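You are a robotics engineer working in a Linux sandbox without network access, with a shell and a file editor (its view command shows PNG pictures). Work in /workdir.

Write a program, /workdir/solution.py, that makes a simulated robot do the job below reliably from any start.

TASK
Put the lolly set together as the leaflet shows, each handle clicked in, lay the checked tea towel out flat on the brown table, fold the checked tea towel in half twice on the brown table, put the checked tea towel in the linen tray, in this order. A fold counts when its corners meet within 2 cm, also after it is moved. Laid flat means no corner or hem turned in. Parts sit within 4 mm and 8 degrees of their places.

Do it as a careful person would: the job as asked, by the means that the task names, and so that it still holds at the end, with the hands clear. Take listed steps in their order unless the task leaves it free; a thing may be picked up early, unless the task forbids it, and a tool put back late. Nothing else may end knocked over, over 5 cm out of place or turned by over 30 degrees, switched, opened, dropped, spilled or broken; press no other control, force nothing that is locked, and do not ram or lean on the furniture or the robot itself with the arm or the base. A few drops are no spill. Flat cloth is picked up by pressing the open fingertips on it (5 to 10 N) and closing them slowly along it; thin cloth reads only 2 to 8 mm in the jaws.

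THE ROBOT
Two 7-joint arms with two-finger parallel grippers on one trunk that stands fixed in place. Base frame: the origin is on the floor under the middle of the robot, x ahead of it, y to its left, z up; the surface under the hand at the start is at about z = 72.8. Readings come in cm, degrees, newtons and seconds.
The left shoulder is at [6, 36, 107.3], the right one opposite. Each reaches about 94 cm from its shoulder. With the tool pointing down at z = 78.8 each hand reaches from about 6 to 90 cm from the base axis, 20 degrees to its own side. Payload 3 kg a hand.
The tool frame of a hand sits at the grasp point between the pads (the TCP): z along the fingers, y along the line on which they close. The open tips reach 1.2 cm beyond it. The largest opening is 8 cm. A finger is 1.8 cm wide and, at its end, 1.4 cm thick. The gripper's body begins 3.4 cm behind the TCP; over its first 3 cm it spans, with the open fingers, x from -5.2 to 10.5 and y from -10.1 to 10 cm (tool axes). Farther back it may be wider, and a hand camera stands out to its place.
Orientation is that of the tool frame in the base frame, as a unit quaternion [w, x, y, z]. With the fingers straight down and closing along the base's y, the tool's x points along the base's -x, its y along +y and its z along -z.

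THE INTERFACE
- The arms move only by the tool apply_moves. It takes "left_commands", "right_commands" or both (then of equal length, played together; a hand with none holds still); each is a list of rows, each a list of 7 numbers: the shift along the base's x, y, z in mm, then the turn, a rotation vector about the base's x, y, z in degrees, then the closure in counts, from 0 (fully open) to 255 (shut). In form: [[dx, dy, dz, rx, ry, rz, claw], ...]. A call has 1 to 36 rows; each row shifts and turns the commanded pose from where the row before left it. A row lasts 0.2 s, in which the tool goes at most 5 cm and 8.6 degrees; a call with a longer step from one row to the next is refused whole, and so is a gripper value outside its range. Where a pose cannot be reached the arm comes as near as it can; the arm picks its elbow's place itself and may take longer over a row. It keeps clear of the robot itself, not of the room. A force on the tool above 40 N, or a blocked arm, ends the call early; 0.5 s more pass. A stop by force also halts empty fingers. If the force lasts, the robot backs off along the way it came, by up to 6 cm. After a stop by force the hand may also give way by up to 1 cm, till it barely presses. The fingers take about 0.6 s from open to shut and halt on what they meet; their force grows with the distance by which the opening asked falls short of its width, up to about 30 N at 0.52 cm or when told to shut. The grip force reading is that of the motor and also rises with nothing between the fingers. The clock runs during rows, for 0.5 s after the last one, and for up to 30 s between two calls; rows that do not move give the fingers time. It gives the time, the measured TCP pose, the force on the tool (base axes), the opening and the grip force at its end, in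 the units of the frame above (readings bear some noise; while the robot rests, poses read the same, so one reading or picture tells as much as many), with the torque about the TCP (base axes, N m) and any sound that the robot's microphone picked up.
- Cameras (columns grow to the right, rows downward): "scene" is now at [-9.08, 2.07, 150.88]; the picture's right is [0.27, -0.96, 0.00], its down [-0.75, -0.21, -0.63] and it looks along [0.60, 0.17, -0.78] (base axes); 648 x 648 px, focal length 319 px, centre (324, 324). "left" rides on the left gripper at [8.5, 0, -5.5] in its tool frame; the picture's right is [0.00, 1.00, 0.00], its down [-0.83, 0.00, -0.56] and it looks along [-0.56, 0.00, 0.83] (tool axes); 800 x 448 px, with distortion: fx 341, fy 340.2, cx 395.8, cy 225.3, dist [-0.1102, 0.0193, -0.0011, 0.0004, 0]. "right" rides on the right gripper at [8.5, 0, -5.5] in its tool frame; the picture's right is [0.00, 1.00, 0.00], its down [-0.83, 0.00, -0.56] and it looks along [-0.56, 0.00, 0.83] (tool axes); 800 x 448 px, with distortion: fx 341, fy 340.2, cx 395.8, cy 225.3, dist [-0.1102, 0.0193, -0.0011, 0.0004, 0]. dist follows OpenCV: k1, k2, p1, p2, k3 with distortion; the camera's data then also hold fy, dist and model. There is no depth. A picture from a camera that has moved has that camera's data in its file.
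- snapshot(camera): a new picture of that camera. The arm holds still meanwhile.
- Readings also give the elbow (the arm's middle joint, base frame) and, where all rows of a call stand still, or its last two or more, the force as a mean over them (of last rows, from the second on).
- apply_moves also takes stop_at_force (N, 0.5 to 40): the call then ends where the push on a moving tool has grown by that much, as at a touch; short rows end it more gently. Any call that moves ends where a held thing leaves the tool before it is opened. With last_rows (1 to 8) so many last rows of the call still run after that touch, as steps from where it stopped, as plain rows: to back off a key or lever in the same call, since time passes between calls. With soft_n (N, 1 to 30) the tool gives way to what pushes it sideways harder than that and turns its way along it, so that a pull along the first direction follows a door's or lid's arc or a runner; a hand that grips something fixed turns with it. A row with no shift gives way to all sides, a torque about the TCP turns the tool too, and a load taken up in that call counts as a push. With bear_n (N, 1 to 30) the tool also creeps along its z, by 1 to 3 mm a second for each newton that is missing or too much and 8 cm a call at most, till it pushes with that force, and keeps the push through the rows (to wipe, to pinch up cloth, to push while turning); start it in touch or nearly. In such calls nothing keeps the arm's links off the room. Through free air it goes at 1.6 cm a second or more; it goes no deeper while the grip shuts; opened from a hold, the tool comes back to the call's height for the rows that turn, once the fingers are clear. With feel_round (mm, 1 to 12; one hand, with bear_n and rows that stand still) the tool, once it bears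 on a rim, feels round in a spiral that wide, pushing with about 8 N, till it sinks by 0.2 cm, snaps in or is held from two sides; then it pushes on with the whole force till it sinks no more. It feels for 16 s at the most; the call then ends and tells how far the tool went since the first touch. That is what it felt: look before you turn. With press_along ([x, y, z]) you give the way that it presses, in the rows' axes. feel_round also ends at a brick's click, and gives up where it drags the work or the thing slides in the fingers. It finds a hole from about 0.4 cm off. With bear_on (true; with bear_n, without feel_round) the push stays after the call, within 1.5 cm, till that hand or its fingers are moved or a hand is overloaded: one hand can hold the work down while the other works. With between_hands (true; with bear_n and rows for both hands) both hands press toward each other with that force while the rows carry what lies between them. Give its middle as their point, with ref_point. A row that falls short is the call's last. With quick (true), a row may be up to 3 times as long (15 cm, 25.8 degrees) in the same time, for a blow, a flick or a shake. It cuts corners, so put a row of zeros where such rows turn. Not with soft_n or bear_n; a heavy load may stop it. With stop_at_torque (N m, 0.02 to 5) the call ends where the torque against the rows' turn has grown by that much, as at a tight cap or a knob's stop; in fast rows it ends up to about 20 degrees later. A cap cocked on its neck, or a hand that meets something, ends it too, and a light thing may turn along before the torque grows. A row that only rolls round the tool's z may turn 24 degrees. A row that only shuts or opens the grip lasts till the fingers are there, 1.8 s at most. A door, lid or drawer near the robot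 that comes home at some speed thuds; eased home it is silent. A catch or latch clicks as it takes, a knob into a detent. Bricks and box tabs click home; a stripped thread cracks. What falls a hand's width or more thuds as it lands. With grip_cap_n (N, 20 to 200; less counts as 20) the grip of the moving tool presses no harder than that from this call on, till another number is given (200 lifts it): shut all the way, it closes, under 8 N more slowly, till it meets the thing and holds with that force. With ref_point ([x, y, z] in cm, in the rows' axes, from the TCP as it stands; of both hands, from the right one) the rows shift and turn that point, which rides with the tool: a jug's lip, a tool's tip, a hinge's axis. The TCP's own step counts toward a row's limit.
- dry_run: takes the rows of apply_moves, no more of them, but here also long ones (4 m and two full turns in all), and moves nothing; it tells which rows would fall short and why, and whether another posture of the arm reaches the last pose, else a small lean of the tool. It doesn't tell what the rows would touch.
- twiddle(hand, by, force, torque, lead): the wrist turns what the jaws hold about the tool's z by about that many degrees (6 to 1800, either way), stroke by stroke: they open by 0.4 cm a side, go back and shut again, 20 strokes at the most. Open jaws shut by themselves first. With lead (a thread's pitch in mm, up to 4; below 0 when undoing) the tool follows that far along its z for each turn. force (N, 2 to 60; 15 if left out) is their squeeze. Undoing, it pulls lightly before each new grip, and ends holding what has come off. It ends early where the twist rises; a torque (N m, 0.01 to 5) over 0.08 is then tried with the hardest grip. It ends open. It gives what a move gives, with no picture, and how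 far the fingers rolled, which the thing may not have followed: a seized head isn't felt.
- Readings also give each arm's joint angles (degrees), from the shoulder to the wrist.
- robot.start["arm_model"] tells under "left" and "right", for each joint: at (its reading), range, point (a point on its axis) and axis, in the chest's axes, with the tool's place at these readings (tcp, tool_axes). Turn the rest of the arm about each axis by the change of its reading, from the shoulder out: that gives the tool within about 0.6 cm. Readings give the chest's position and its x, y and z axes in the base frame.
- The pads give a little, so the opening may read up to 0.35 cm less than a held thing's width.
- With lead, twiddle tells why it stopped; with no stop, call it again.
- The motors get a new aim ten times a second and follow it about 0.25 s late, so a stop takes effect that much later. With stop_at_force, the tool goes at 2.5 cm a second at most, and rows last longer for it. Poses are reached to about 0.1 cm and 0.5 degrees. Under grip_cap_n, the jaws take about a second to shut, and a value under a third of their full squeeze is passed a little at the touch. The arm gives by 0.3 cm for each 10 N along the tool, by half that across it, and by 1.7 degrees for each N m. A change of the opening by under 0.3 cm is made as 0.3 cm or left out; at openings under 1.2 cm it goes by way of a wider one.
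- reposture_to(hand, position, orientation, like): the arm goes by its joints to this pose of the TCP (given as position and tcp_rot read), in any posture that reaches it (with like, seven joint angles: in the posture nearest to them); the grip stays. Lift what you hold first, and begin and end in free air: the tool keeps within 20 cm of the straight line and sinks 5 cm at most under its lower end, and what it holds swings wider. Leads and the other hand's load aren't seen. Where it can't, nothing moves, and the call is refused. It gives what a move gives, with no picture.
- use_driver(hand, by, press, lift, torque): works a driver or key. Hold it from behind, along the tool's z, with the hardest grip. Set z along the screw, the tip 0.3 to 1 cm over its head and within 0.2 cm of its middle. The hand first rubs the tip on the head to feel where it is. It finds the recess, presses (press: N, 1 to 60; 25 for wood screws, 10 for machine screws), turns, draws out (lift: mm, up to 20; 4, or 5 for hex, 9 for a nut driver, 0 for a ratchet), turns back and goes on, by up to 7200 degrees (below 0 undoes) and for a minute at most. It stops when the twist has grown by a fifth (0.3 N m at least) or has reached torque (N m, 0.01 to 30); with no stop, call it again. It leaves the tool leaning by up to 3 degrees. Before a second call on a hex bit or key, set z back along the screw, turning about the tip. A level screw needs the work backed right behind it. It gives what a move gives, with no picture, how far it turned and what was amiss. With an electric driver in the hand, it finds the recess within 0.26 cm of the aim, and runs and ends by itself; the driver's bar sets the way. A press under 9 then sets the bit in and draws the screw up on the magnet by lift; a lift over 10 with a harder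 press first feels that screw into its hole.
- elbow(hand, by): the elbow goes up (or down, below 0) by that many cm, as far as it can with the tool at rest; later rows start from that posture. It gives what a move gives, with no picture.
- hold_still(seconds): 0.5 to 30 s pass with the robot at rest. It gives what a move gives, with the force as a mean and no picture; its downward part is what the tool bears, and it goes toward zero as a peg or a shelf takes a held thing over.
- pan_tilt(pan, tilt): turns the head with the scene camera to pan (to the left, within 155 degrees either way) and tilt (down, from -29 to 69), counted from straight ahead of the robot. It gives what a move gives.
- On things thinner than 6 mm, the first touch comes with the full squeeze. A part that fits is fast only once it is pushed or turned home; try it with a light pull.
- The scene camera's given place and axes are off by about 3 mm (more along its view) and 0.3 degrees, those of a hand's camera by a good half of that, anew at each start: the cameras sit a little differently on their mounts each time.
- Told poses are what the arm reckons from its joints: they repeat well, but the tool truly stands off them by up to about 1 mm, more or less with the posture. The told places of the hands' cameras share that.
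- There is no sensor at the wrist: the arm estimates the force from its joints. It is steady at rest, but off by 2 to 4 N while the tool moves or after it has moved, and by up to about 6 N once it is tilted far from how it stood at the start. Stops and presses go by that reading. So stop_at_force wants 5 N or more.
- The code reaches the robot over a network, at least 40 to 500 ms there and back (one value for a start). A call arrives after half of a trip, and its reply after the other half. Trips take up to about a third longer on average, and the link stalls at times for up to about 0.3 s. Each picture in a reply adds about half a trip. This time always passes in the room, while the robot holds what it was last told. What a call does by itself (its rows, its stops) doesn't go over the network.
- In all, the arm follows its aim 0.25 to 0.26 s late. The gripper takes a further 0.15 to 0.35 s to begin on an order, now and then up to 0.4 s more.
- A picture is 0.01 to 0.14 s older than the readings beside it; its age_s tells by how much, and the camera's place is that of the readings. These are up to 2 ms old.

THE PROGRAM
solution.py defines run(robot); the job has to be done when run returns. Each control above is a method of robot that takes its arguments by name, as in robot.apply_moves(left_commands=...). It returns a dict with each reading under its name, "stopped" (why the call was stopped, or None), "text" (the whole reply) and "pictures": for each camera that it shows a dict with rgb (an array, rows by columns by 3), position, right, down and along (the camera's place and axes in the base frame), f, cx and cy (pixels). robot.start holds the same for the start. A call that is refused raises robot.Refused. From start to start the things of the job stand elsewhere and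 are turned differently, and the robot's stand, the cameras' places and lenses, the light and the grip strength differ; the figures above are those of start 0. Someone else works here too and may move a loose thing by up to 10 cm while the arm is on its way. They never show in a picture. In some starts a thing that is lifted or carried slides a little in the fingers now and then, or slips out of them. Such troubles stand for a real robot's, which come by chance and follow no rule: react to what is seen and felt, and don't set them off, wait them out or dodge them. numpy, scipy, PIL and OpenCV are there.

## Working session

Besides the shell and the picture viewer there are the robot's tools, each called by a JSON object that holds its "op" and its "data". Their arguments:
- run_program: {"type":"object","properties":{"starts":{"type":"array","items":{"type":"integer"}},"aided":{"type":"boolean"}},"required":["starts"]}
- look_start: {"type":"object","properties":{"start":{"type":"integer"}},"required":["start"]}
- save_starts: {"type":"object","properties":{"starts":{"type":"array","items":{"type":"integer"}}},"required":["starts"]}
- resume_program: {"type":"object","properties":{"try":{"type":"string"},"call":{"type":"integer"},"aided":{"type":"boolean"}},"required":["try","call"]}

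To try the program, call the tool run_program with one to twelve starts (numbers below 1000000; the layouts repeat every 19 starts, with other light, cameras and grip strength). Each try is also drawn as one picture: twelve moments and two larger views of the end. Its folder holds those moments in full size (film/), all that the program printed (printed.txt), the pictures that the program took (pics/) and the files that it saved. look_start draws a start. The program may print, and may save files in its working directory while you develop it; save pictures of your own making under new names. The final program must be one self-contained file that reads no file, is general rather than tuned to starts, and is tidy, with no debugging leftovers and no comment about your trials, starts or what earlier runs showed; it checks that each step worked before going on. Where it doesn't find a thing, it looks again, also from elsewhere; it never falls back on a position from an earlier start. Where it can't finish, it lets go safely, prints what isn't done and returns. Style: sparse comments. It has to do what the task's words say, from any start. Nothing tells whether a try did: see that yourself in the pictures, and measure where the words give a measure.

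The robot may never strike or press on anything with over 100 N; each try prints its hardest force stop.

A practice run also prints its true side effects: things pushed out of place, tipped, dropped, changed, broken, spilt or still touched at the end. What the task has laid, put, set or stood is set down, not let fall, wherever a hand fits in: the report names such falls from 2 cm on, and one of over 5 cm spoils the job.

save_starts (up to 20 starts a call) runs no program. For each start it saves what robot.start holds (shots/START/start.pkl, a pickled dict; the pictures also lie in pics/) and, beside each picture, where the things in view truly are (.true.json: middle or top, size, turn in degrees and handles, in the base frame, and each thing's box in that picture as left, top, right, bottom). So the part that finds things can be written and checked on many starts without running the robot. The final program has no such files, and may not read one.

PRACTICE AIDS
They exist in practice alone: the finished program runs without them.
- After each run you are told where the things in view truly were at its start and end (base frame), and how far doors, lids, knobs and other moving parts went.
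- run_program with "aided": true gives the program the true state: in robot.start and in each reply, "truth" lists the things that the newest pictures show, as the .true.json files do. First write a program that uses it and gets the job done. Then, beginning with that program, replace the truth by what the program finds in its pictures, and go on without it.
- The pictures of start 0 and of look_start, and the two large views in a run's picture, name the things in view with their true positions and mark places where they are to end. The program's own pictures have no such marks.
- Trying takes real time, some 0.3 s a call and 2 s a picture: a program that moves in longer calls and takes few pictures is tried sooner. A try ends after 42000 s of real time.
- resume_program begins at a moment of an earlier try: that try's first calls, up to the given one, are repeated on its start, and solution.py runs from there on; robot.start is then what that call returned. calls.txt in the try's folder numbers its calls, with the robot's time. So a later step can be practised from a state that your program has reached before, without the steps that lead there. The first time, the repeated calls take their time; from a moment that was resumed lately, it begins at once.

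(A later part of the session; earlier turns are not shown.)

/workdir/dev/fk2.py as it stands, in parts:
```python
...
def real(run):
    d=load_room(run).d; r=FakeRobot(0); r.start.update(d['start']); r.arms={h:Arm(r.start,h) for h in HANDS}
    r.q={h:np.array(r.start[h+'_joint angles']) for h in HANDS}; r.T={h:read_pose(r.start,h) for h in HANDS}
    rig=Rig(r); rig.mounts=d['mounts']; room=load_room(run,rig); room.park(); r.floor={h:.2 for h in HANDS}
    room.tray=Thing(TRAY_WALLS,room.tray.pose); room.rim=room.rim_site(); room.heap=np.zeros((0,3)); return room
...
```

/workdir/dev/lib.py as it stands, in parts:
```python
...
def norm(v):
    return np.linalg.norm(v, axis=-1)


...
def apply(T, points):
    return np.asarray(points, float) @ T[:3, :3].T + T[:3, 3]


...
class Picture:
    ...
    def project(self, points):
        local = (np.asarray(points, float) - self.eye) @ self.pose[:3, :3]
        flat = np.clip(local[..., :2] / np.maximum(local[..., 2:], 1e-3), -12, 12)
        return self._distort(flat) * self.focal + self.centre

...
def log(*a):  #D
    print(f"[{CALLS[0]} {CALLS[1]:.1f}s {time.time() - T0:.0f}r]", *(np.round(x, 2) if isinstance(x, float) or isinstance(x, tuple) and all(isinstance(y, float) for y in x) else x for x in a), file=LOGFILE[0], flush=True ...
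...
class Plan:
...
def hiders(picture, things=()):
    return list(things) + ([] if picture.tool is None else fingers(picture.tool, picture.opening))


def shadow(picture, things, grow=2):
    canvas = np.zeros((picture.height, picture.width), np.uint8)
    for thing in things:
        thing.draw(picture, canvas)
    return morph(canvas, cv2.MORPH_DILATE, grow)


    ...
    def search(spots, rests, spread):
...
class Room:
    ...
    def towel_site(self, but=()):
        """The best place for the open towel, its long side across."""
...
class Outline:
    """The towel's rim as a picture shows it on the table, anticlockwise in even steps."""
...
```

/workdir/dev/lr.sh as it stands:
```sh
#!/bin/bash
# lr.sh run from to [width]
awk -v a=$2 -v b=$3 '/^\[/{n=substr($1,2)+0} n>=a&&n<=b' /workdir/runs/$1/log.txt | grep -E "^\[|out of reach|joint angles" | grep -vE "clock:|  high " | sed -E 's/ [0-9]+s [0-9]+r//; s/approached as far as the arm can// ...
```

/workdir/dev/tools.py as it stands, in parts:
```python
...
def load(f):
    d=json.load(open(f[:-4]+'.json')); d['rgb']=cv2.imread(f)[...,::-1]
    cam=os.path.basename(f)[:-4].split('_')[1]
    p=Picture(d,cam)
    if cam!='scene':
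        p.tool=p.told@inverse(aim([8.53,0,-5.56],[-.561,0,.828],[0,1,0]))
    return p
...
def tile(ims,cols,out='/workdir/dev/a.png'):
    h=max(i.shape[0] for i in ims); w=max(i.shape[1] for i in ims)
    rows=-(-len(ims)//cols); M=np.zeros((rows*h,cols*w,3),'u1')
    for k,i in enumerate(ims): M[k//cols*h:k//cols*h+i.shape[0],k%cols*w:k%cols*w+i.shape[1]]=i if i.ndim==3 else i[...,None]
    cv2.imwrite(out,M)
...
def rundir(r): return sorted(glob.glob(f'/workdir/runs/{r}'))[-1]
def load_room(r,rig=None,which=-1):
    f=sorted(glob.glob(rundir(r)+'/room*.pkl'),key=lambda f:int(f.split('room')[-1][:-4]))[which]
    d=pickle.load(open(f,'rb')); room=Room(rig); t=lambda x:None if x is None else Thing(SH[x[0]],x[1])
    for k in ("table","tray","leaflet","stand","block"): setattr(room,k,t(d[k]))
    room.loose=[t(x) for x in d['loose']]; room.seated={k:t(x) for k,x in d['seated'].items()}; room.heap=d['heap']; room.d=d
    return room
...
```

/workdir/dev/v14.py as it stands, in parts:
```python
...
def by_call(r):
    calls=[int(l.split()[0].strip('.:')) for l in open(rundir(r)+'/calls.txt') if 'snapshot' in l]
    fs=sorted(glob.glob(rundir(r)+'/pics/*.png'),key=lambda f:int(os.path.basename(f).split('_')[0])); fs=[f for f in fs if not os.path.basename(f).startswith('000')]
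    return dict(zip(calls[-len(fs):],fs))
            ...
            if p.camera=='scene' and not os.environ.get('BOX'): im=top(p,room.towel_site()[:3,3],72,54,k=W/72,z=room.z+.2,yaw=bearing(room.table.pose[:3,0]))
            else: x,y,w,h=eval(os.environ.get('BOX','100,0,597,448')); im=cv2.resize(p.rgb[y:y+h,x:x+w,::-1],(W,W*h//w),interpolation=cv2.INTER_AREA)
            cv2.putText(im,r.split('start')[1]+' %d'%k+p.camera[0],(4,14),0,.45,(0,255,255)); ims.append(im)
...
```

```bash
cd /workdir && python3 dev/sm.py 119 | cut -c1-330
```

```text
start101 778r h41 h61 s57 t49 t49 c490 [-.1 -.0 .4 .2 .2 7.3 1.7 10.7] I t41 c527 [.1 .0 .4 .3 1.0 .3 .9 .4] c560 FOLD1[-.1 .8 -.0 .2 .4] 1.3 1.5 c612 PACKET[19.0 18.3 26.6 .6] 1.8 c636 FOLD2 1.8 c676 PACKET[16.9 17.6 26.1 4.7] 1.6 c677 !the corners of the folded towel do n 2510r
    h20 c720 !the right camera cannot be brought o 2802r
    h20 c749 !a corner of T is not where it should 3007r
    h27 h26 h26 h61 s57 t49 t49 c911 [-.0 -.2 .2 .5 .5 8.7 .9 9.2] I t41 c948 [.2 .2 .4 .5 .2 .0 .5 .0] c981 FOLD1[.3 2.0 .2 1.6 .2] 1.7 3.3 c982 !the first fold is askew 4510r
    h33 h51 s57 t49 t49 c1105 [.5 .4 1.3 .5 .1 11.1 .3 11.3] I t41 c1142 [.4 .4 -.1 .1 .7 .7 .6 .1] c1175 FOLD1[-.2 1.1 -.1 .3 .4] 1.0 1.3 c1226 PACKET[18.8 18.7 26.5 2.4] 1.9
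start103 784r h48 h60 s57 t49 t49 c466 [-.1 -.1 .4 .4 .4 8.8 .1 9.2] I t41 c501 [.2 .2 .4 .3 .3 .6 .1 .0] c539 FOLD1[-.2 2.6 .4 .4 1.8] 3.1 1.9 c540 !the first fold is askew 1904r
    h38 h40 h38 h54 s57 t49 t49 c700 [.3 .4 .6 .4 .4 14.0 1.7 14.2] I t41 c735 [.2 .6 .1 .2 .1 .3 .8 .2] c773 FOLD1[-.1 .5 -.1 .5 .2] 0.4 1.5 c825 PACKET[18.9 18.2 26.3 1.1] 1.4 c848 FOLD2 1.5 c885 PACKET[17.3 18.1 26.4 .7] 1.2 c896 SUCCESS 1.2 4089r
   
start104 359r h59 s57 t49 t49 c420 [.2 .0 .8 .1 .0 11.1 2.2 11.4] I t41 c454 [.3 .1 .2 .1 .0 .5 .5 .0] c493 FOLD1[-.5 .7 -.3 .1 .3] 1.4 0.9 c544 PACKET[18.7 17.9 26.4 .4] 1.3 c545 !the corners of the folded towel do n 1839r
    h24 h38 h42 h37 h57 s57 t49 t49 c725 [.3 .1 .7 1.2 .1 7.0 .1 10.2] I t40 c758 [.3 .1 .2 .4 .5 .5 .4 .2] c795 FOLD1[-.4 .9 -.3 .1 .5] 1.2 0.7 c846 PACKET[18.8 18.0 26.5 .5] 1.3 c868 FOLD2 1.4 c905 PACKET[18.2 17.6 26.2 .8] 1.2 c916 SUCCESS 1.3 3998r
   
start80 889r h45 h48 s57 t49 t49 c462 [1.0 .3 1.2 .6 .5 8.3 .3 6.5] I MISSED c486 [1.0 .0 1.0 .6 .1 8.3 .5 6.8] c495 !T does not come to lie flat 1890r
    t49 t49 c570 [.0 .2 .1 .3 .2 10.8 .9 11.2] I t39 c605 [.1 .1 .0 1.1 1.0 .0 .6 .2] I t40 c643 [.3 .2 .0 1.0 .8 .4 .3 .1] c650 !T does not come to lie flat 2989r
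    t49 c683 !T is not in the right hand 3174r
    h38 h56 s57 t49 c761 !T is not in the right hand 3861r
    h50 s57 t49 t49 c865 [.1 -.1 .4 1.0 .1 10.6 .7 10.8] I t40 c899 [.0 .1 .1 1.0 .0 .2 .1 .2] I t41 c936 [-.3 .1 .1 .9 1.0 .2 .0 1.0] c943 !T does not come to lie flat 4958r
    t49 t49 c1017 [.9 .5 .4 .4 .2 8.5 1.0 7.4] I t41 c1052 [1.2 .3 .4 .3 .1 .8 .4 .3] c1061 !T does not come to lie flat 5604r
    h52 s57
start81 1049r h48 h52 s57 t48 t49 c604 [.2 .1 .5 .2 .2 9.6 .3 12.3] I t41 c639 [.2 .3 .2 .7 .3 .1 .5 .5] c682 FOLD1[-.0 .7 -.3 .3 .8] 0.7 1.3 c733 PACKET[17.9 18.6 26.4 .1] 1.3 c734 !the corners of the folded towel do n 2544r
    h26 c766 !T is not in the right hand 2810r
    h28 h28 h51 s58 t48 t49 c908 [.2 -.1 -.1 .3 2.3 13.6 1.7 10.4] I t38 c947 [.1 .2 .2 .0 .5 6.3 4.0 .1] I t41 c982 [.3 .5 .2 .2 2.1 4.6 .1 .4] c989 !T does not come to lie flat 4095r
    h46 h58 s57 t49 c1081 !a corner of T is not where it should 4618r
    h46 s57 t44 t49 c1181 [.3 .2 -.0 1.7 1.3 14.2 1.7 11.0] I t40 c1217 [.3 .9 .3 .5 3.3 2.1 .2 .7] c1226 !T does not come to lie flat 5383r
    t49 t46
start92 629r c313 !a handle has to be put down where th 647r
    h44 h52 s57 t49 t49 c580 [-.0 .7 .3 1.4 .3 10.2 .9 9.8] I t41 c615 [.5 .3 .4 .3 .1 .1 .2 .3] c649 FOLD1[.1 1.5 -.8 .2 1.1] 1.2 1.8 c650 !the first fold is askew 2118r
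    h36 h40 h53 s57 t49 t49 c781 [-.0 .1 -.1 1.8 .5 10.8 1.5 12.7] I t41 c816 [.4 .1 .1 1.0 .4 .2 .2 .7] I t41 c850 [.5 .1 .2 .6 1.1 .2 .3 .7] c885 FOLD1[-.3 .5 -.3 .4 .4] 0.9 0.6 c925 !a corner of T is not where it should 3870r
    h29 h56 s57 t49 t49 c1042 [-.1 -.0 .0 1.0 .3 10.4 .9 9.2] I t41 c1077 [.5 -.0 .1 .6 .1 .2 .1 .2] c1111 FOLD1[-.3 .4 -.5 .3 .6] 0.9 0.3 c1112 !there is no clear way for the arms 4982r
    h35 h33 h54 s57 t49 t49 c1245 [.4 .4 .7 1.1 .5 8.0 .9 7.8] I
start93 912r h44 h54 s57 t49 t49 c517 c518 !T has not opened out 1720r
    h61 s57 t49 t49 c617 [.4 .0 .5 2.4 .3 9.0 1.7 6.9] I t41 c653 [.3 .2 .1 .0 .2 .0 .3 .1] c685 FOLD1[.1 1.2 .1 .3 .2] 1.2 1.0 c736 PACKET[18.0 18.5 26.3 1.8] 1.7 c759 FOLD2 1.9 c797 PACKET[17.1 18.2 26.8 1.7] 1.5 c808 SUCCESS 1.4 3325r
   
start94 962r h43 h61 s57 t49 t49 c524 [-.1 .2 .5 -.3 .3 8.6 .1 11.2] I t41 c561 [.2 .2 .1 -.0 .3 .4 .2 .0] c596 FOLD1[.2 .4 -.1 .3 .2] 0.3 0.6 c648 PACKET[18.2 18.0 26.3 1.4] 1.2 c671 FOLD2 1.3 c707 PACKET[17.8 17.6 26.2 1.6] 1.0 c718 SUCCESS 0.9 2894r
   
start95 789r h51 s57 t48 t49 c465 [2.0 .2 -.2 1.6 1.6 9.1 2.2 19.4] I t41 c503 [.5 .3 .1 .2 1.2 .4 .3 .7] c512 !T does not come to lie flat 1626r
    t49 t49 c589 [-.0 .1 .5 inf .1 8.5 3.7 7.9] I t41 c625 [.2 .1 .2 .4 .1 .3 .0 .3] c658 FOLD1[-.1 .2 .2 .3 .2] 0.6 1.0 c710 PACKET[18.7 18.8 26.5 .8] 1.2 c734 FOLD2 1.2 c774 PACKET[16.4 17.9 26.8 .8] 1.0 c786 SUCCESS 1.1 3139r
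   
start96 973r h44 h54 s57 t49 t49 c527 [.1 .2 1.2 .4 .4 12.3 .4 10.5] I t41 c562 [.2 .3 .2 .4 .0 .1 .2 .3] c597 FOLD1[.3 .5 .6 .3 .4] 0.5 1.5 c652 PACKET[18.8 18.6 26.7 .8] 1.8 c675 FOLD2 1.8 c712 PACKET[17.4 18.0 26.4 .8] 2.3 c725 SUCCESS 2.3 2995r
   
start97 884r h45 h61 s57 t49 t49 c458 [-.0 .1 .6 .7 .3 7.8 1.3 8.3] I t41 c493 [.4 .3 .3 .6 .0 .0 .2 .2] c529 FOLD1[-.2 .7 -.2 .4 .2] 0.9 0.6 c582 PACKET[18.4 18.2 26.1 2.1] 1.7 c605 FOLD2 1.4 c643 PACKET[17.8 18.2 26.3 1.9] 1.5 c654 SUCCESS 1.5 2691r
   
start98 1120r h40 h52 s57 t47 t49 c641 [.1 -.0 .7 .2 .2 9.3 .8 9.8] I t41 c677 [.1 .3 .1 .3 .3 .4 .3 .3] c708 FOLD1[-.3 .5 -.1 .1 .2] 0.7 0.6 c759 PACKET[18.3 18.6 26.2 1.1] 1.2 c782 FOLD2 1.3 c823 PACKET[17.2 17.6 26.1 .8] 1.8 c834 SUCCESS 1.7 3062r
   
```

```bash
cd /workdir && cat > dev/t41.py <<'E'
import glob,re,sys,numpy as np
np.set_printoptions(precision=1,suppress=True,linewidth=200)
for f in sorted(glob.glob(f'/workdir/runs/{sys.argv[1]}_start*/log.txt')):
    o=[]
    for l in open(f):
        c=re.findall(r'(?<= )(-?[\d.]+),(-?[\d.]+),(-?[\d.]+)(?= )',l)
        if len(c)<4: continue
        c=np.array(c[:4],float); w=l.split('] ',1)[1].split()[0]
        if w=='below': b=c
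        if w=='SMOOTHED':
            near=np.linalg.norm(b-b[np.argmin(b[:,0])],axis=1)<8; D=lambda c:np.linalg.norm(c[near][:,None]-c[near],axis=2).max()
            o.append('%d h%.1f>%.1f d%.1f>%.1f |'%(near.sum(),b[near,2].max(),c[near,2].max(),D(b),D(c)))
    print(f.split('/')[3][9:],*o)
E
python3 dev/t41.py 119; dev/lr.sh 119_start96 585 726 190 | grep -vE "posture|travel|round|tray|wall|slid|pressed|let go" | cut -c1-175
```

```text
101 2 h0.1>0.0 d1.3>1.3 | 4 h0.7>0.7 d1.8>1.8 | 2 h1.3>1.1 d1.3>1.2 | 4 h1.9>1.7 d1.9>1.8 |
103 2 h0.2>0.2 d0.4>0.3 | 4 h0.7>0.5 d1.4>1.4 |
104 2 h0.7>0.6 d1.4>1.3 | 2 h0.5>0.5 d1.1>1.1 | 4 h1.2>1.0 d1.3>1.3 |
80
81 2 h0.1>0.1 d1.3>1.3 |
92 2 h0.1>0.2 d0.6>0.7 |
93 2 h1.1>0.9 d1.2>1.0 | 4 h1.5>1.4 d1.7>1.7 |
94 2 h0.2>0.2 d0.4>0.4 | 4 h0.7>0.6 d1.1>1.0 |
95 2 h0.1>0.1 d0.7>0.6 | 4 h0.5>0.5 d1.3>1.3 |
96 2 h0.0>0.0 d0.5>0.6 | 4 h0.8>0.5 d1.9>1.8 |
97 2 h0.2>0.2 d0.6>0.6 | 4 h1.6>1.0 d1.7>1.2 |
98 2 h0.8>0.6 d0.5>0.5 | 4 h1.0>0.9 d1.3>1.2 |
[597 1423.2s 2309r] measured 19.5,11.1 -2.4,-18.6 -23.2,-3.6 -1.8,25.7 sides [36.9  25.67 36.35 25.87] lacks [-0.16 -0.08  0.45  0.33] | -23.0,-3.3,0.0 -2.2,25.3,0.5 -0.8,25.3
[597 1423.2s 2309r] FOLD1 [0.34 0.51 0.56] [0.32 0.41] | -23.0,-3.3,0.0 -2.2,25.3,0.5 -0.8,25.3,0.0 -22.6,-3.0,0.0 03:0.5(0.5,0.2,0.0) 12:1.5(1.4,0.0,-0.5) [5.97, 6.03]
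[604 1436.0s 2318r] below [-23.26  -3.37  -2.4  -18.51] | -23.0,-3.3,0.0 -2.2,25.3,0.5 -0.8,25.3,0.0 -22.6,-3.0,0.0 03:0.5(0.5,0.2,0.0) 12:1.5(1.4,0.0,-0.5) [0.0, 0.0]
[610 1450.4s 2343r] SMOOTHED -23.0,-3.3,0.0 -2.2,25.3,0.5 -0.8,25.3,0.0 -22.5,-3.0,0.0 03:0.6(0.6,0.2,0.0) 12:1.5(1.4,0.0,-0.5) [0.0, 0.0]
[618 1472.3s 2418r] at rim -28.4,2.2,-1.0 6.1,0.9,0.5 6.9,-0.2,0.0 -28.0,1.9,-0.8 03:0.6(0.4,-0.4,0.2) 12:1.5(0.8,-1.1,-0.5) [0.0, 0.0]
[627 1493.0s 2431r] under 40 40 -28.4,2.2,-1.0 6.1,0.9,0.5 6.9,-0.2,0.0 -28.0,1.9,-0.8 03:0.6(0.4,-0.4,0.2) 12:1.5(0.8,-1.1,-0.5) [8.0, 8.0]
[631 1501.1s 2457r] shut -28.4,1.2,3.2 5.7,0.6,0.5 6.4,-0.6,0.0 -28.1,1.2,2.4 03:0.9(0.3,-0.1,-0.8) 12:1.5(0.7,-1.2,-0.5) [0.43, 0.26]
[640 1526.0s 2558r] below [-22.61   3.43 -25.72 -22.41] | -13.2,0.1,13.4 -21.3,3.3,0.0 -22.6,2.0,0.2 -12.9,0.1,12.7 03:0.8(0.3,0.0,-0.7) 12:1.9(-1.3,-1.3,0.2) [0.32, 0.26]
[643 1531.0s 2584r] below [-22.32   3.57 -25.21 -22.27] | -19.4,1.8,7.5 -21.3,3.3,0.0 -22.6,2.0,0.2 -19.1,1.8,6.8 max 7.9 [0.32, 0.26]
[646 1534.4s 2603r] below [-22.32   3.69 -25.07 -22.37] | -20.7,2.1,4.5 -21.4,3.4,0.0 -22.6,2.0,0.2 -20.5,2.2,3.8 max 4.7 [0.32, 0.26]
[648 1537.0s 2612r] down -20.6,2.2,4.5 -21.4,3.3,0.0 -22.6,2.0,0.2 -20.4,2.1,3.8 max 4.7 [0.32, 0.26]
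[652 1544.9s 2632r] PACKET [18.83 18.64] 26.7 0.8 | -22.0,3.0,0.8 -21.4,3.4,0.0 -22.6,2.0,0.2 -22.1,2.8,0.4 max 1.8 [4.03, 3.97]
[656 1549.2s 2635r] below [-22.34   3.66 -25.65 -22.34] | -22.0,3.0,0.8 -21.4,3.4,0.0 -22.6,2.0,0.2 -22.1,2.8,0.4 max 1.8 [0.0, 0.0]
[662 1564.1s 2664r] SMOOTHED -22.1,3.0,0.5 -21.4,3.3,0.0 -22.6,2.0,0.2 -22.1,2.8,0.4 max 1.8 [0.0, 0.0]
[669 1580.0s 2715r] at rim -28.3,1.9,0.5 -27.5,2.2,-0.0 -28.7,0.8,0.0 -28.2,1.6,0.2 max 1.8 [0.0, 0.0]
[674 1591.9s 2726r] berth 1.08 [30. 22.] 0
[675 1591.9s 2728r] FOLD2 -28.3,1.9,0.5 -27.5,2.2,-0.0 -28.7,0.8,0.0 -28.2,1.6,0.2 max 1.8 [0.0, 0.0]
[693 1644.0s 2770r] under 40 40 -28.3,1.9,0.5 -27.5,2.2,-0.0 -28.7,0.8,0.0 -28.2,1.6,0.2 max 1.8 [7.95, 8.0]
[697 1652.0s 2799r] shut -28.5,1.1,3.0 -27.8,1.8,1.8 -28.4,0.1,2.7 -28.3,1.0,2.5 max 2.0 [0.72, 0.46]
[705 1671.8s 2880r] inside 11.0,20.6,18.5 11.7,21.2,17.2 11.1,19.6,18.2 11.2,20.5,18.0 max 2.0 [0.41, 0.41]
[708 1678.3s 2909r] down -0.6,21.4,5.2 -0.3,22.1,3.9 -0.7,20.5,4.9 -0.5,21.3,4.8 max 2.0 [0.46, 0.41]
[712 1686.2s 2930r] PACKET [17.39 18.  ] 26.4 0.8 | -2.5,22.3,1.0 -1.4,22.3,0.7 -3.3,21.0,0.8 -2.9,21.9,0.8 max 2.3 [3.97, 4.0]
[725 1722.2s 2995r] SUCCESS 12.8,55.1,0.9 13.1,53.9,0.7 11.4,55.4,0.7 12.3,55.4,0.7 max 2.3 [3.19, 4.0]
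```

```bash
cd /workdir/dev && cat > v15.py <<'E'
# v15.py W opening height RUN:call:cam ...
from v14 import *
ims=[]; W=int(sys.argv[1])
for a in sys.argv[2:]:
    r,n,cam,*x=a.split(':'); r=r.replace('_','_start'); num=by_call(r); room=load_room(r); room.hidden=lambda p:shadow(p,hiders(p),3)
    k=max(k for k in num if k<=int(n) and num[k].split('/')[-1].split('_')[1].startswith(cam)); p=load(num[k]); p.table=room.table
    if x:
        p.opening=float(x[0])
        try:
            o=Outline(room,p,float(x[1]) if x[1:] else .2); p.rgb=p.rgb.copy()
            for q in p.project(o.points): cv2.circle(p.rgb,(int(q[0]),int(q[1])),1,(255,255,0),-1)
            for q in p.project(o.hems): cv2.circle(p.rgb,(int(q[0]),int(q[1])),1,(255,0,0),-1)
        except Failure: pass
    x,y,w,h=eval(os.environ.get('BOX','100,0,597,448')) if p.camera!='scene' else (130,200,400,300)
    im=cv2.resize(p.rgb[y:y+h,x:x+w,::-1],(W,W*3//4),interpolation=cv2.INTER_AREA)
    cv2.putText(im,r.split('start')[1]+' %d'%k+p.camera[0],(4,14),0,.45,(0,255,255)); ims.append(im)
tile(ims,int(os.environ.get('COLS',3)))
E
python3 v15.py 480 119_101:676:l:4:1.1 119_101:676:r:4:1.1 119_81:733:l:4:.5 119_81:733:r:4:.5 119_96:712:l:4:1.1 119_96:652:l:4:.5 119_92:924:l:0 119_92:924:r:0 119_92:925:s
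```

```text
(no output)
```

View /workdir/dev/a.png

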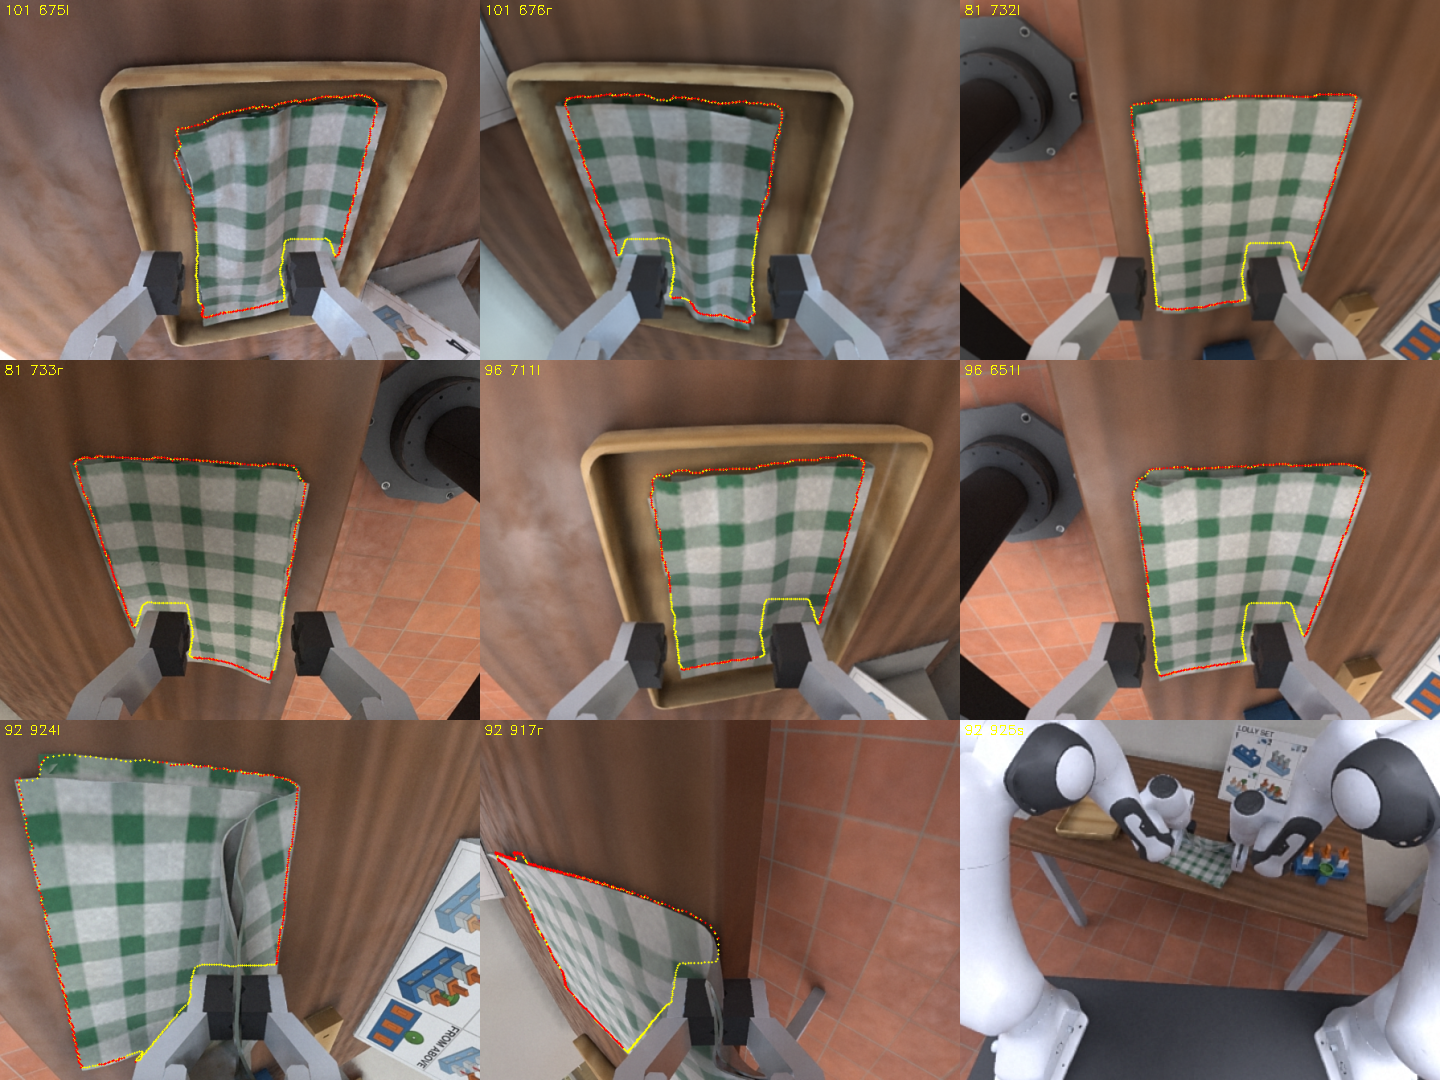

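```bash
cd /workdir && cat > dev/t42.py <<'E'
import glob,re,sys,numpy as np
np.set_printoptions(precision=1,suppress=True,linewidth=200)
for f in sorted(sum([glob.glob(f'/workdir/runs/{n}_start*/log.txt') for n in sys.argv[1:]],[])):
    o=[]
    for l in open(f):
        c=re.findall(r'(?<= )(-?[\d.]+),(-?[\d.]+),(-?[\d.]+)(?= )',l)
        if '] ' not in l: continue
        w=l.split('] ',1)[1].split()[0]
        if w in('TROUBLE','SUCCESS') and o:
            if len(o)>2: print(f.split('/')[3].replace('_start',':'),*o)
            o=[]
        if len(c)<4: continue
        c=np.array(c[:4],float); d=lambda i,j:np.linalg.norm((c[i]-c[j])[:2])
        if w=='FOLD1': o=['']; P=None; c1=c
        if not o: continue
        if w=='at' and P is None:
            k=np.argsort(c[:,0]); P=k[:2],k[2:]; o.append('f1 %.1f/%.1f'%tuple(np.linalg.norm((c1[i]-c1[j])[:2]) for i,j in P))
        if P and w in('at','PACKET'): o.append('%s %.1f/%.1f'%(w[:2],d(*P[0]),d(*P[1]))+('=%.1f'%max(d(i,j) for i in range(4) for j in range(4)) if w=='PACKET' else ''))
        if w=='shut': o.append(l[l.rindex('['):].strip().replace('0.','.').replace(',',''))
E
python3 dev/t42.py 117 118 119; cd dev; python3 v15.py 360 119_96:693:l 119_96:697:l 119_96:705:l 119_96:708:l >/dev/null; dev=1; ./lr.sh 119_start92 885 925 170 | grep -E "below|rim|shut|SMOO"; ./lr.sh 119_start92 1085 1113 170 | grep -E "place|travel|FOLD1|measured"
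```

```text
117:58  f1 0.8/1.1 at 0.7/1.0 [.29 .32] PA 0.9/1.0=1.2 at 0.9/1.0 [.55 .52] PA 0.7/1.0=1.1
117:58  f1 0.6/0.8 at 0.5/0.7 [.29 .29] PA 0.7/0.8=0.8 at 0.8/0.8 [.52 .75] PA 0.5/0.8=0.8
117:61  f1 0.5/0.5 at 0.6/0.6 [.29 .29] PA 0.7/0.4=0.7 at 0.7/0.3 [.55 .58] PA 0.4/0.4=0.8
117:63  f1 0.8/1.3 at 1.0/1.5 [.32 .29] PA 0.6/1.6=1.6 at 0.5/1.7 [.58 .45] PA 0.5/2.2=2.2
117:64  f1 0.7/0.4 at 0.9/0.4 [.3 .26] PA 0.9/0.8=1.1 at 0.8/0.8 [.43 .46] PA 0.6/0.9=1.1
117:69  f1 1.1/1.1 at 1.0/1.1 [.35 .35] PA 1.1/1.0=1.6 at 1.0/1.0 [.46 .54] PA 1.3/0.8=1.7
117:72  f1 0.6/0.6 at 1.0/0.7 [.29 .29] PA 0.6/1.2=1.2 at 0.7/1.2 [.74 .8] PA 0.6/0.7=0.9
117:72  f1 1.1/1.4 at 1.0/1.4 [.29 .42]
117:73  f1 0.8/1.2 at 0.8/1.2 [.28 .3] PA 0.9/0.8=0.9 at 0.9/0.8 [.42 .5] PA 1.7/0.9=2.1
117:74  f1 0.5/1.0 at 0.6/1.0 [.29 .27] PA 0.4/1.2=1.2 at 0.4/1.3 [.49 .45] PA 0.4/1.2=1.4
117:75  f1 0.4/0.7 at 0.3/0.7 [.27 .27] PA 0.2/0.7=0.7 at 0.1/0.7 [.44 .63] PA 0.1/0.8=0.8
118:76  f1 0.1/1.1 at 0.6/1.1 [.29 .28] PA 0.2/1.3=1.3 at 0.1/1.4 [.72 .57] PA 0.4/1.1=1.1
118:79  f1 0.2/1.4 at 0.2/1.3 [.28 .28] PA 0.5/1.3=1.3 at 0.4/1.4 [.48 .46] PA 0.3/0.9=1.1
118:80  f1 0.4/0.7 at 0.8/0.8 [.27 .34] PA 0.4/0.9=0.9 at 0.2/0.9
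118:84  f1 0.4/1.0 at 0.8/1.1 [.28 .28] PA 0.1/1.3=1.3 at 0.2/1.1 [.53 .45] PA 0.1/0.7=0.7
118:85  f1 0.6/0.4 at 0.5/0.4 [.28 .28]
118:85  f1 0.8/0.7 at 0.8/0.7 [.28 .28] PA 1.4/1.2=1.6 at 1.4/1.2 [.78 .85] PA 1.1/1.4=1.4
118:86  f1 1.6/1.2 at 1.9/1.1 [.31 .35]
118:87  f1 0.9/1.3 at 0.9/1.1 [.4 .29] PA 0.5/1.6=1.6 at 0.4/1.5 [.86 .53] PA 0.5/2.1=2.1
118:89  f1 0.5/1.2 at 0.5/1.3 [.26 .26] PA 0.3/1.3=1.3 at 0.4/1.2 [.47 .44] PA 0.3/1.4=1.4
118:90  f1 2.2/1.0 at 2.3/1.1 [.3 .3] PA 1.6/0.8=1.9 at 1.7/0.8 [.46 .49] PA 1.3/0.8=1.4
119:101  f1 1.3/1.4 at 1.3/1.4 [.28 .28] PA 1.2/1.7=1.7 at 1.1/1.8 [.67 .45] PA 1.2/1.1=1.6
119:103  f1 0.3/0.9 at 0.2/0.9 [.29 .29] PA 0.5/1.4=1.4 at 0.6/1.4 [.72 .7] PA 0.4/1.1=1.1
119:104  f1 1.3/1.0 at 1.2/0.9 [.32 .32] PA 1.1/0.8=1.3
119:104  f1 1.1/0.7 at 1.1/0.8 [.29 .35] PA 1.0/0.6=1.3 at 1.0/0.7 [.78 .49] PA 1.1/0.6=1.2
119:81  f1 1.3/0.7 at 1.1/0.6 [.28 .3] PA 1.1/0.5=1.3
119:92  f1 0.6/0.8 at 0.7/0.8 [.43 .29]
119:93  f1 0.6/1.0 at 0.6/1.0 [.29 .31] PA 0.5/1.2=1.4 at 0.7/1.1 [.47 .52] PA 0.6/1.3=1.4
119:94  f1 0.4/0.5 at 0.2/0.4 [.26 .26] PA 0.6/0.6=1.1 at 0.6/0.5 [.43 .46] PA 0.4/0.4=0.9
119:95  f1 0.7/0.9 at 0.5/1.0 [.29 .27] PA 0.6/1.2=1.2 at 0.4/1.1 [.49 .47] PA 0.6/0.9=1.0
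119:96  f1 0.5/1.4 at 0.5/1.4 [.43 .26] PA 0.2/1.8=1.8 at 0.3/1.8 [.72 .46] PA 0.6/2.3=2.3
119:97  f1 0.6/0.9 at 0.8/1.0 [.3 .3] PA 0.3/0.9=0.9 at 0.4/1.0 [.71 .46] PA 0.5/0.9=1.0
119:98  f1 0.5/0.7 at 0.5/0.6 [.3 .3] PA 0.6/1.0=1.2 at 0.6/0.9 [.54 .5] PA 0.6/1.7=1.7
[888 2059.0s 3647r] below [-22.95 -10.08  -1.64 -22.57] | -5.3,20.8,0.5 -22.9,-9.7,0.1 -22.3,-9.8,0.1 -4.5,21.0,0.1 03:0.9(0.8,0.2,-0.4) 12:0.6(0.6,-0.1,0.0) [0.0, 0.0]
[894 2072.1s 3666r] SMOOTHED -5.3,20.8,0.5 -23.0,-9.8,0.2 -22.3,-9.9,0.1 -4.5,21.0,0.1 03:0.9(0.8,0.2,-0.4) 12:0.7(0.7,-0.1,-0.1) [0.0, 0.0]
[902 2092.4s 3730r] at rim 5.2,6.0,0.5 -26.8,5.7,-3.8 -26.5,5.1,-3.7 5.8,5.4,0.1 03:0.9(0.6,-0.5,-0.4) 12:0.6(0.3,-0.6,0.1) [0.0, 0.0]
[916 2119.5s 3772r] shut 4.2,6.5,0.4 -28.6,3.9,3.7 -29.0,3.4,3.1 4.9,5.8,0.1 03:1.0(0.7,-0.6,-0.3) 12:0.9(-0.3,-0.5,-0.6) [0.43, 0.29]
[1111 2642.0s 4979r] measured 13.8,10.4 -0.8,-21.4 -23.5,-10.7 -8.7,21.7 sides [35.   25.03 35.6  25.21] lacks [-0.74 -0.79  0.34  0.47] | -8.3,21.4,0.3 -23.4,-10.6,0.3 -
[1111 2642.0s 4979r] FOLD1 [-0.32  0.38 -0.53] [0.26 0.55] | -8.3,21.4,0.3 -23.4,-10.6,0.3 -23.2,-10.8,0.1 -7.5,21.2,0.1 03:0.9(0.8,-0.2,-0.2) 12:0.3(0.2,-0.2,-0.2) [5.95
[1111 2642.0s 4981r] travel ['left', 'right'] 0.3 [['left', 'right']]
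```

View /workdir/dev/a.png

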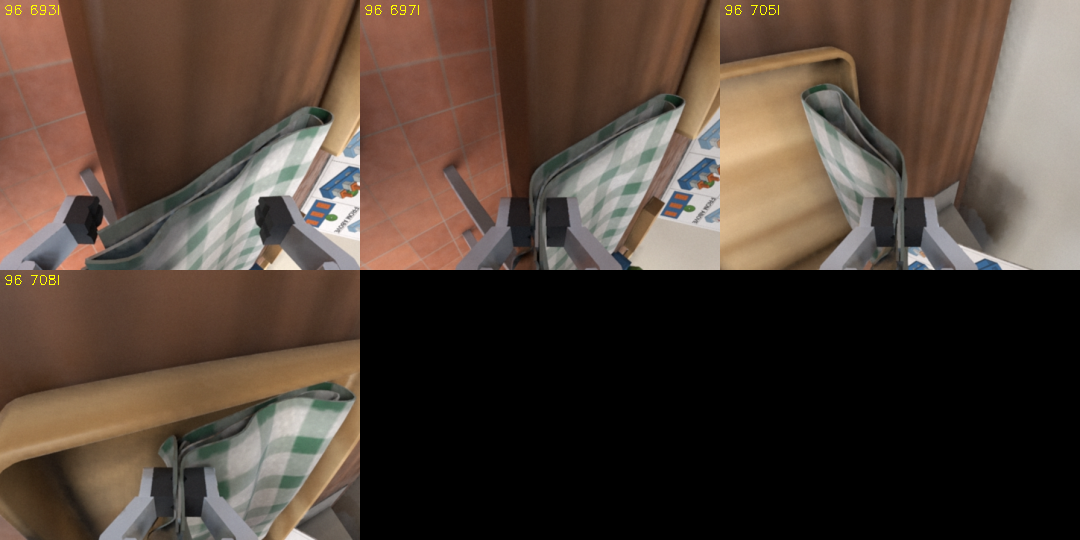

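```bash
cd /workdir/dev && sed -n 895,903p ../runs/119_start92/calls.txt | tr '\n' ';'; echo; grep -hE "measured" ../runs/119_start80/log.txt | sed -E 's/ [0-9.]+s [0-9]+r//; s/measured.*lacks//' | cut -c1-150; grep -E "IRON|HUNG|DOWN|taut|SHORT|pinch left right" ../runs/119_start81/log.txt | sed -E 's/ [0-9.]+s [0-9]+r//' | sed -n '9,30p' | cut -c1-170; python3 v15.py 400 119_80:605:l:4 119_80:899:l:4 119_80:486:l:4 119_80:683:s 119_80:761:s 119_81:947:s 119_81:982:s 119_81:1081:s 119_81:1217:s 119_93:518:s 119_95:503:s 119_80:1052:s
```

```text
895 2075.5 s apply_moves;896 2076.7 s apply_moves;897 2080.6 s apply_moves;898 2081.9 s apply_moves;899 2089.7 s apply_moves;900 2090.8 s apply_moves;901 2092.4 s apply_moves;902 2092.5 s snapshot;903 2094.7 s apply_moves;
[470]  [1.08 0.46 0.83 0.63] | -19.8,25.1,0.1 6.3,22.2,0.9 6.4,-27.2,0.1 -20.5,-24.3,0.1 0.78 tcp
[494]  [1.23 0.34 1.1  0.7 ] | -19.2,24.6,0.1 6.5,21.4,0.7 6.4,-28.5,0.1 -20.7,-24.8,0.1 0.78 tcp
[578]  [ 0.2   0.49 -0.23  0.46] | 1.9,27.0,1.3 -20.5,23.7,0.3 -19.6,-23.9,2.4 4.3,-23.3,2.3 0.7 tcp
[613]  [-0.36  0.32 -0.05  1.35] | 15.4,26.0,0.9 -17.3,23.4,0.1 -18.2,-26.2,1.3 16.7,-24.7,0.7 0.98 tcp
[649]  [-0.17  0.26  0.05  1.29] | 15.0,26.8,1.4 -17.7,24.5,0.1 -19.2,-24.8,1.2 16.1,-23.8,0.5 0.99 tcp
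[873]  [-0.13  0.06  0.18  0.6 ] | 2.2,26.8,1.2 -20.2,23.5,0.4 -18.1,-24.2,3.0 4.3,-24.3,1.6 0.7 tcp
[907]  [-0.06  0.1   0.24  1.25] | 16.2,26.0,0.9 -16.8,24.4,0.1 -18.5,-25.0,1.6 16.2,-25.4,0.7 0.99 tcp
[942]  [-0.61 -0.15  0.14  1.26] | 17.3,24.6,1.2 -15.5,24.6,0.1 -18.8,-25.0,1.1 15.9,-25.7,0.6 0.97 tcp
[1025]  [1.2  0.49 0.61 0.68] | -20.5,26.0,0.1 5.0,23.8,1.2 6.1,-25.5,0.1 -20.3,-25.1,0.1 0.78 tcp
[1060]  [1.27 0.06 0.41 0.3 ] | -18.4,24.9,0.1 14.2,22.5,1.1 16.4,-26.8,0.1 -18.4,-26.2,0.1 0.98 tcp
[898]    taut 48.93 [1.4 1.7 1.2 0.1 1.4 1.9 1.4 1.9 2.6]
[918] IRON 1 (0, 0)
[926] pinch left right w [5.9 5.9] touch [0.22 0.18] lean [(1, 0), (1, 0)] [0.24, 0.3]
[931]    taut 38.15 [1.2 2.  3.  3.2 9.7]
[932] HUNG -26.9,-26.1,14.7 -23.0,-22.3,34.9 -23.2,19.8,34.2 -27.5,19.3,6.8 0.23 tcp [-25.   19.1  36. ] [-25.  -19.   36.1]
[941] DOWN [0.2  0.18] [0, 0] -12.1,-22.8,0.0 16.8,-21.0,0.2 16.8,19.5,0.0 -17.9,20.3,0.8 0.83 tcp [15.1 17.8  0.2] [ 14.8 -17.6   0.2]
[955] IRON 1 (0, 0)
[965] pinch left right w [5.9 5.9] touch [0.26 0.08] lean [(12, 0), (1, 0)] [0.24, 0.4]
[970]    taut 40.59 [ 0.3  1.6  1.4  4.3 12. ]
[971] HUNG -34.4,-25.7,12.6 -23.2,-21.3,38.3 -23.7,21.2,33.8 -28.8,21.5,7.2 0.2 tcp [-25.   20.3  36.1] [-25.  -20.3  36.1]
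[977] DOWN [0.61 0.12] [0, 0] -12.0,-28.9,1.1 16.7,-19.8,2.3 16.2,20.7,0.1 -17.4,21.8,0.9 0.89 tcp [14.9 19.   0.6] [ 14.8 -18.9   0.1]
[1058]    taut 48.93 [1.1 2.4 0.8 1.8 2.1 1.3 2.2 2.  4.5]
[1136]    taut 43.69 [1.2 1.7 2.  2.5 3.3 8.1]
[1171]    taut 48.97 [0.3 1.5 1.1 0.9 1.5 1.7 1.  2.3 2.6]
[1189] IRON 1 (0, 0)
[1197] pinch left right w [5.9 5.9] touch [0.22 0.1 ] lean [(1, 0), (1, 0)] [0.24, 0.44]
[1202]    taut 39.65 [1.  0.8 1.1 0.9 6.6]
[1203] HUNG -27.0,-27.0,8.6 -21.8,-20.0,36.3 -23.4,19.9,35.9 -28.9,23.5,6.7 0.18 tcp [-25.   19.8  36. ] [-25.  -19.8  36.1]
[1211] DOWN [0.19 0.18] [0, 0] -14.7,-26.9,1.0 17.9,-19.3,0.5 16.6,19.1,0.0 -17.1,24.1,0.6 0.89 tcp [14.9 19.1  0.2] [ 14.8 -19.1   0.2]
[1256]    taut 48.77 [0.4 2.3 2.2 2.2 2.5 3.4 2.9 2.4 5.6]
[1298]    taut 46.49 [2.2 2.7 3.  1.9 2.8 2.3 4.8]
```

View /workdir/dev/a.png

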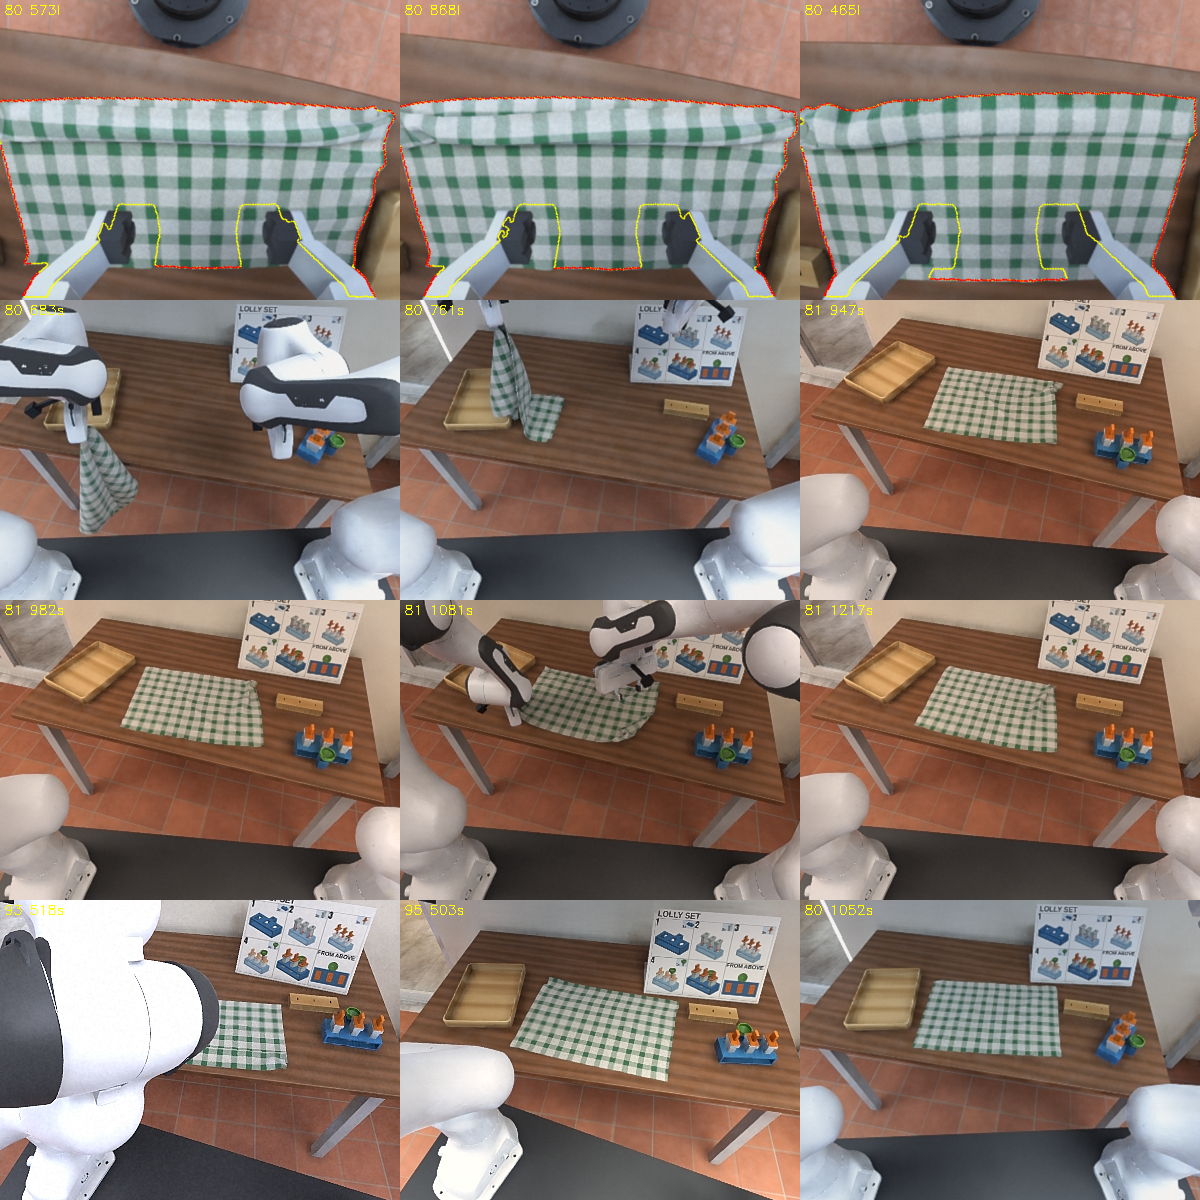

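```bash
cd /workdir/dev && ./lr.sh 119_start93 500 530 170 | grep -E "posture|SWUNG|travel|SHEET|PARK|SHORT"; sed -n 510,520p ../runs/119_start93/calls.txt | tr '\n' ';'; cat > v16.py <<'E'
# v16.py RUN k : hand pictures zoomed on true corner k
from v14 import *
from fk2 import real
r,k=sys.argv[1],int(sys.argv[2]); num=by_call(r); site=real(r).towel_site(); ims=[]
for l in open(rundir(r)+'/log.txt'):
    c=re.findall(r'(?<= )(-?[\d.]+),(-?[\d.]+),(-?[\d.]+)(?= )',l)
    if len(c)<4 or not re.search(r'\] (corner|measured)',l): continue
    n=int(l.split()[0][1:]); P=apply(site,np.array(c[k],float))
    for m in sorted([m for m in num if m<=n])[-(2 if 'measured' in l else 1):]:
        p=load(num[m]); q=p.project(P[None])[0].astype(int)
        if p.camera=='scene' or P[2]>site[2,3]+4 or not(30<q[0]<770 and 20<q[1]<400) or norm(P-p.eye)>36: continue
        im=cv2.resize(cv2.getRectSubPix(np.ascontiguousarray(p.rgb[:,:,::-1]),(130,130),tuple(map(float,q))),(260,260),interpolation=cv2.INTER_CUBIC)
        cv2.circle(im,(130,130),2,(0,0,255),-1); cv2.putText(im,'%d %s z%s'%(m,l.split('] ')[1][:4],c[k][2]),(4,14),0,.45,(0,255,255)); ims.append(im)
tile(ims[:20],5)
E
python3 v16.py 119_start80 1
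```

```text
[515 1130.5s 1717r]   posture right 1 [ -2 -45 -17 141  -7  64 -14] [0 0 0 0 0 0 0] [0.1 0.2]
[517 1131.7s 1719r] SHEET 0.29 sides [28.37 22.28 28.56 22.1 ] at [ -8.1  -15.28] | -20.6,25.1,0.1 7.4,24.8,0.1 6.6,-26.7,0.1 -20.8,-25.4,0.1 0.79 tcp
510 1112.1 s snapshot;511 1117.7 s apply_moves;512 1120.1 s apply_moves;513 1124.6 s apply_moves;514 1128.9 s apply_moves;515 1130.5 s reposture_to;516 1131.7 s pan_tilt;517 1132.0 s snapshot;518 1132.7 s snapshot;519 1135.3 s pan_tilt;520 1135.5 s snapshot;
```

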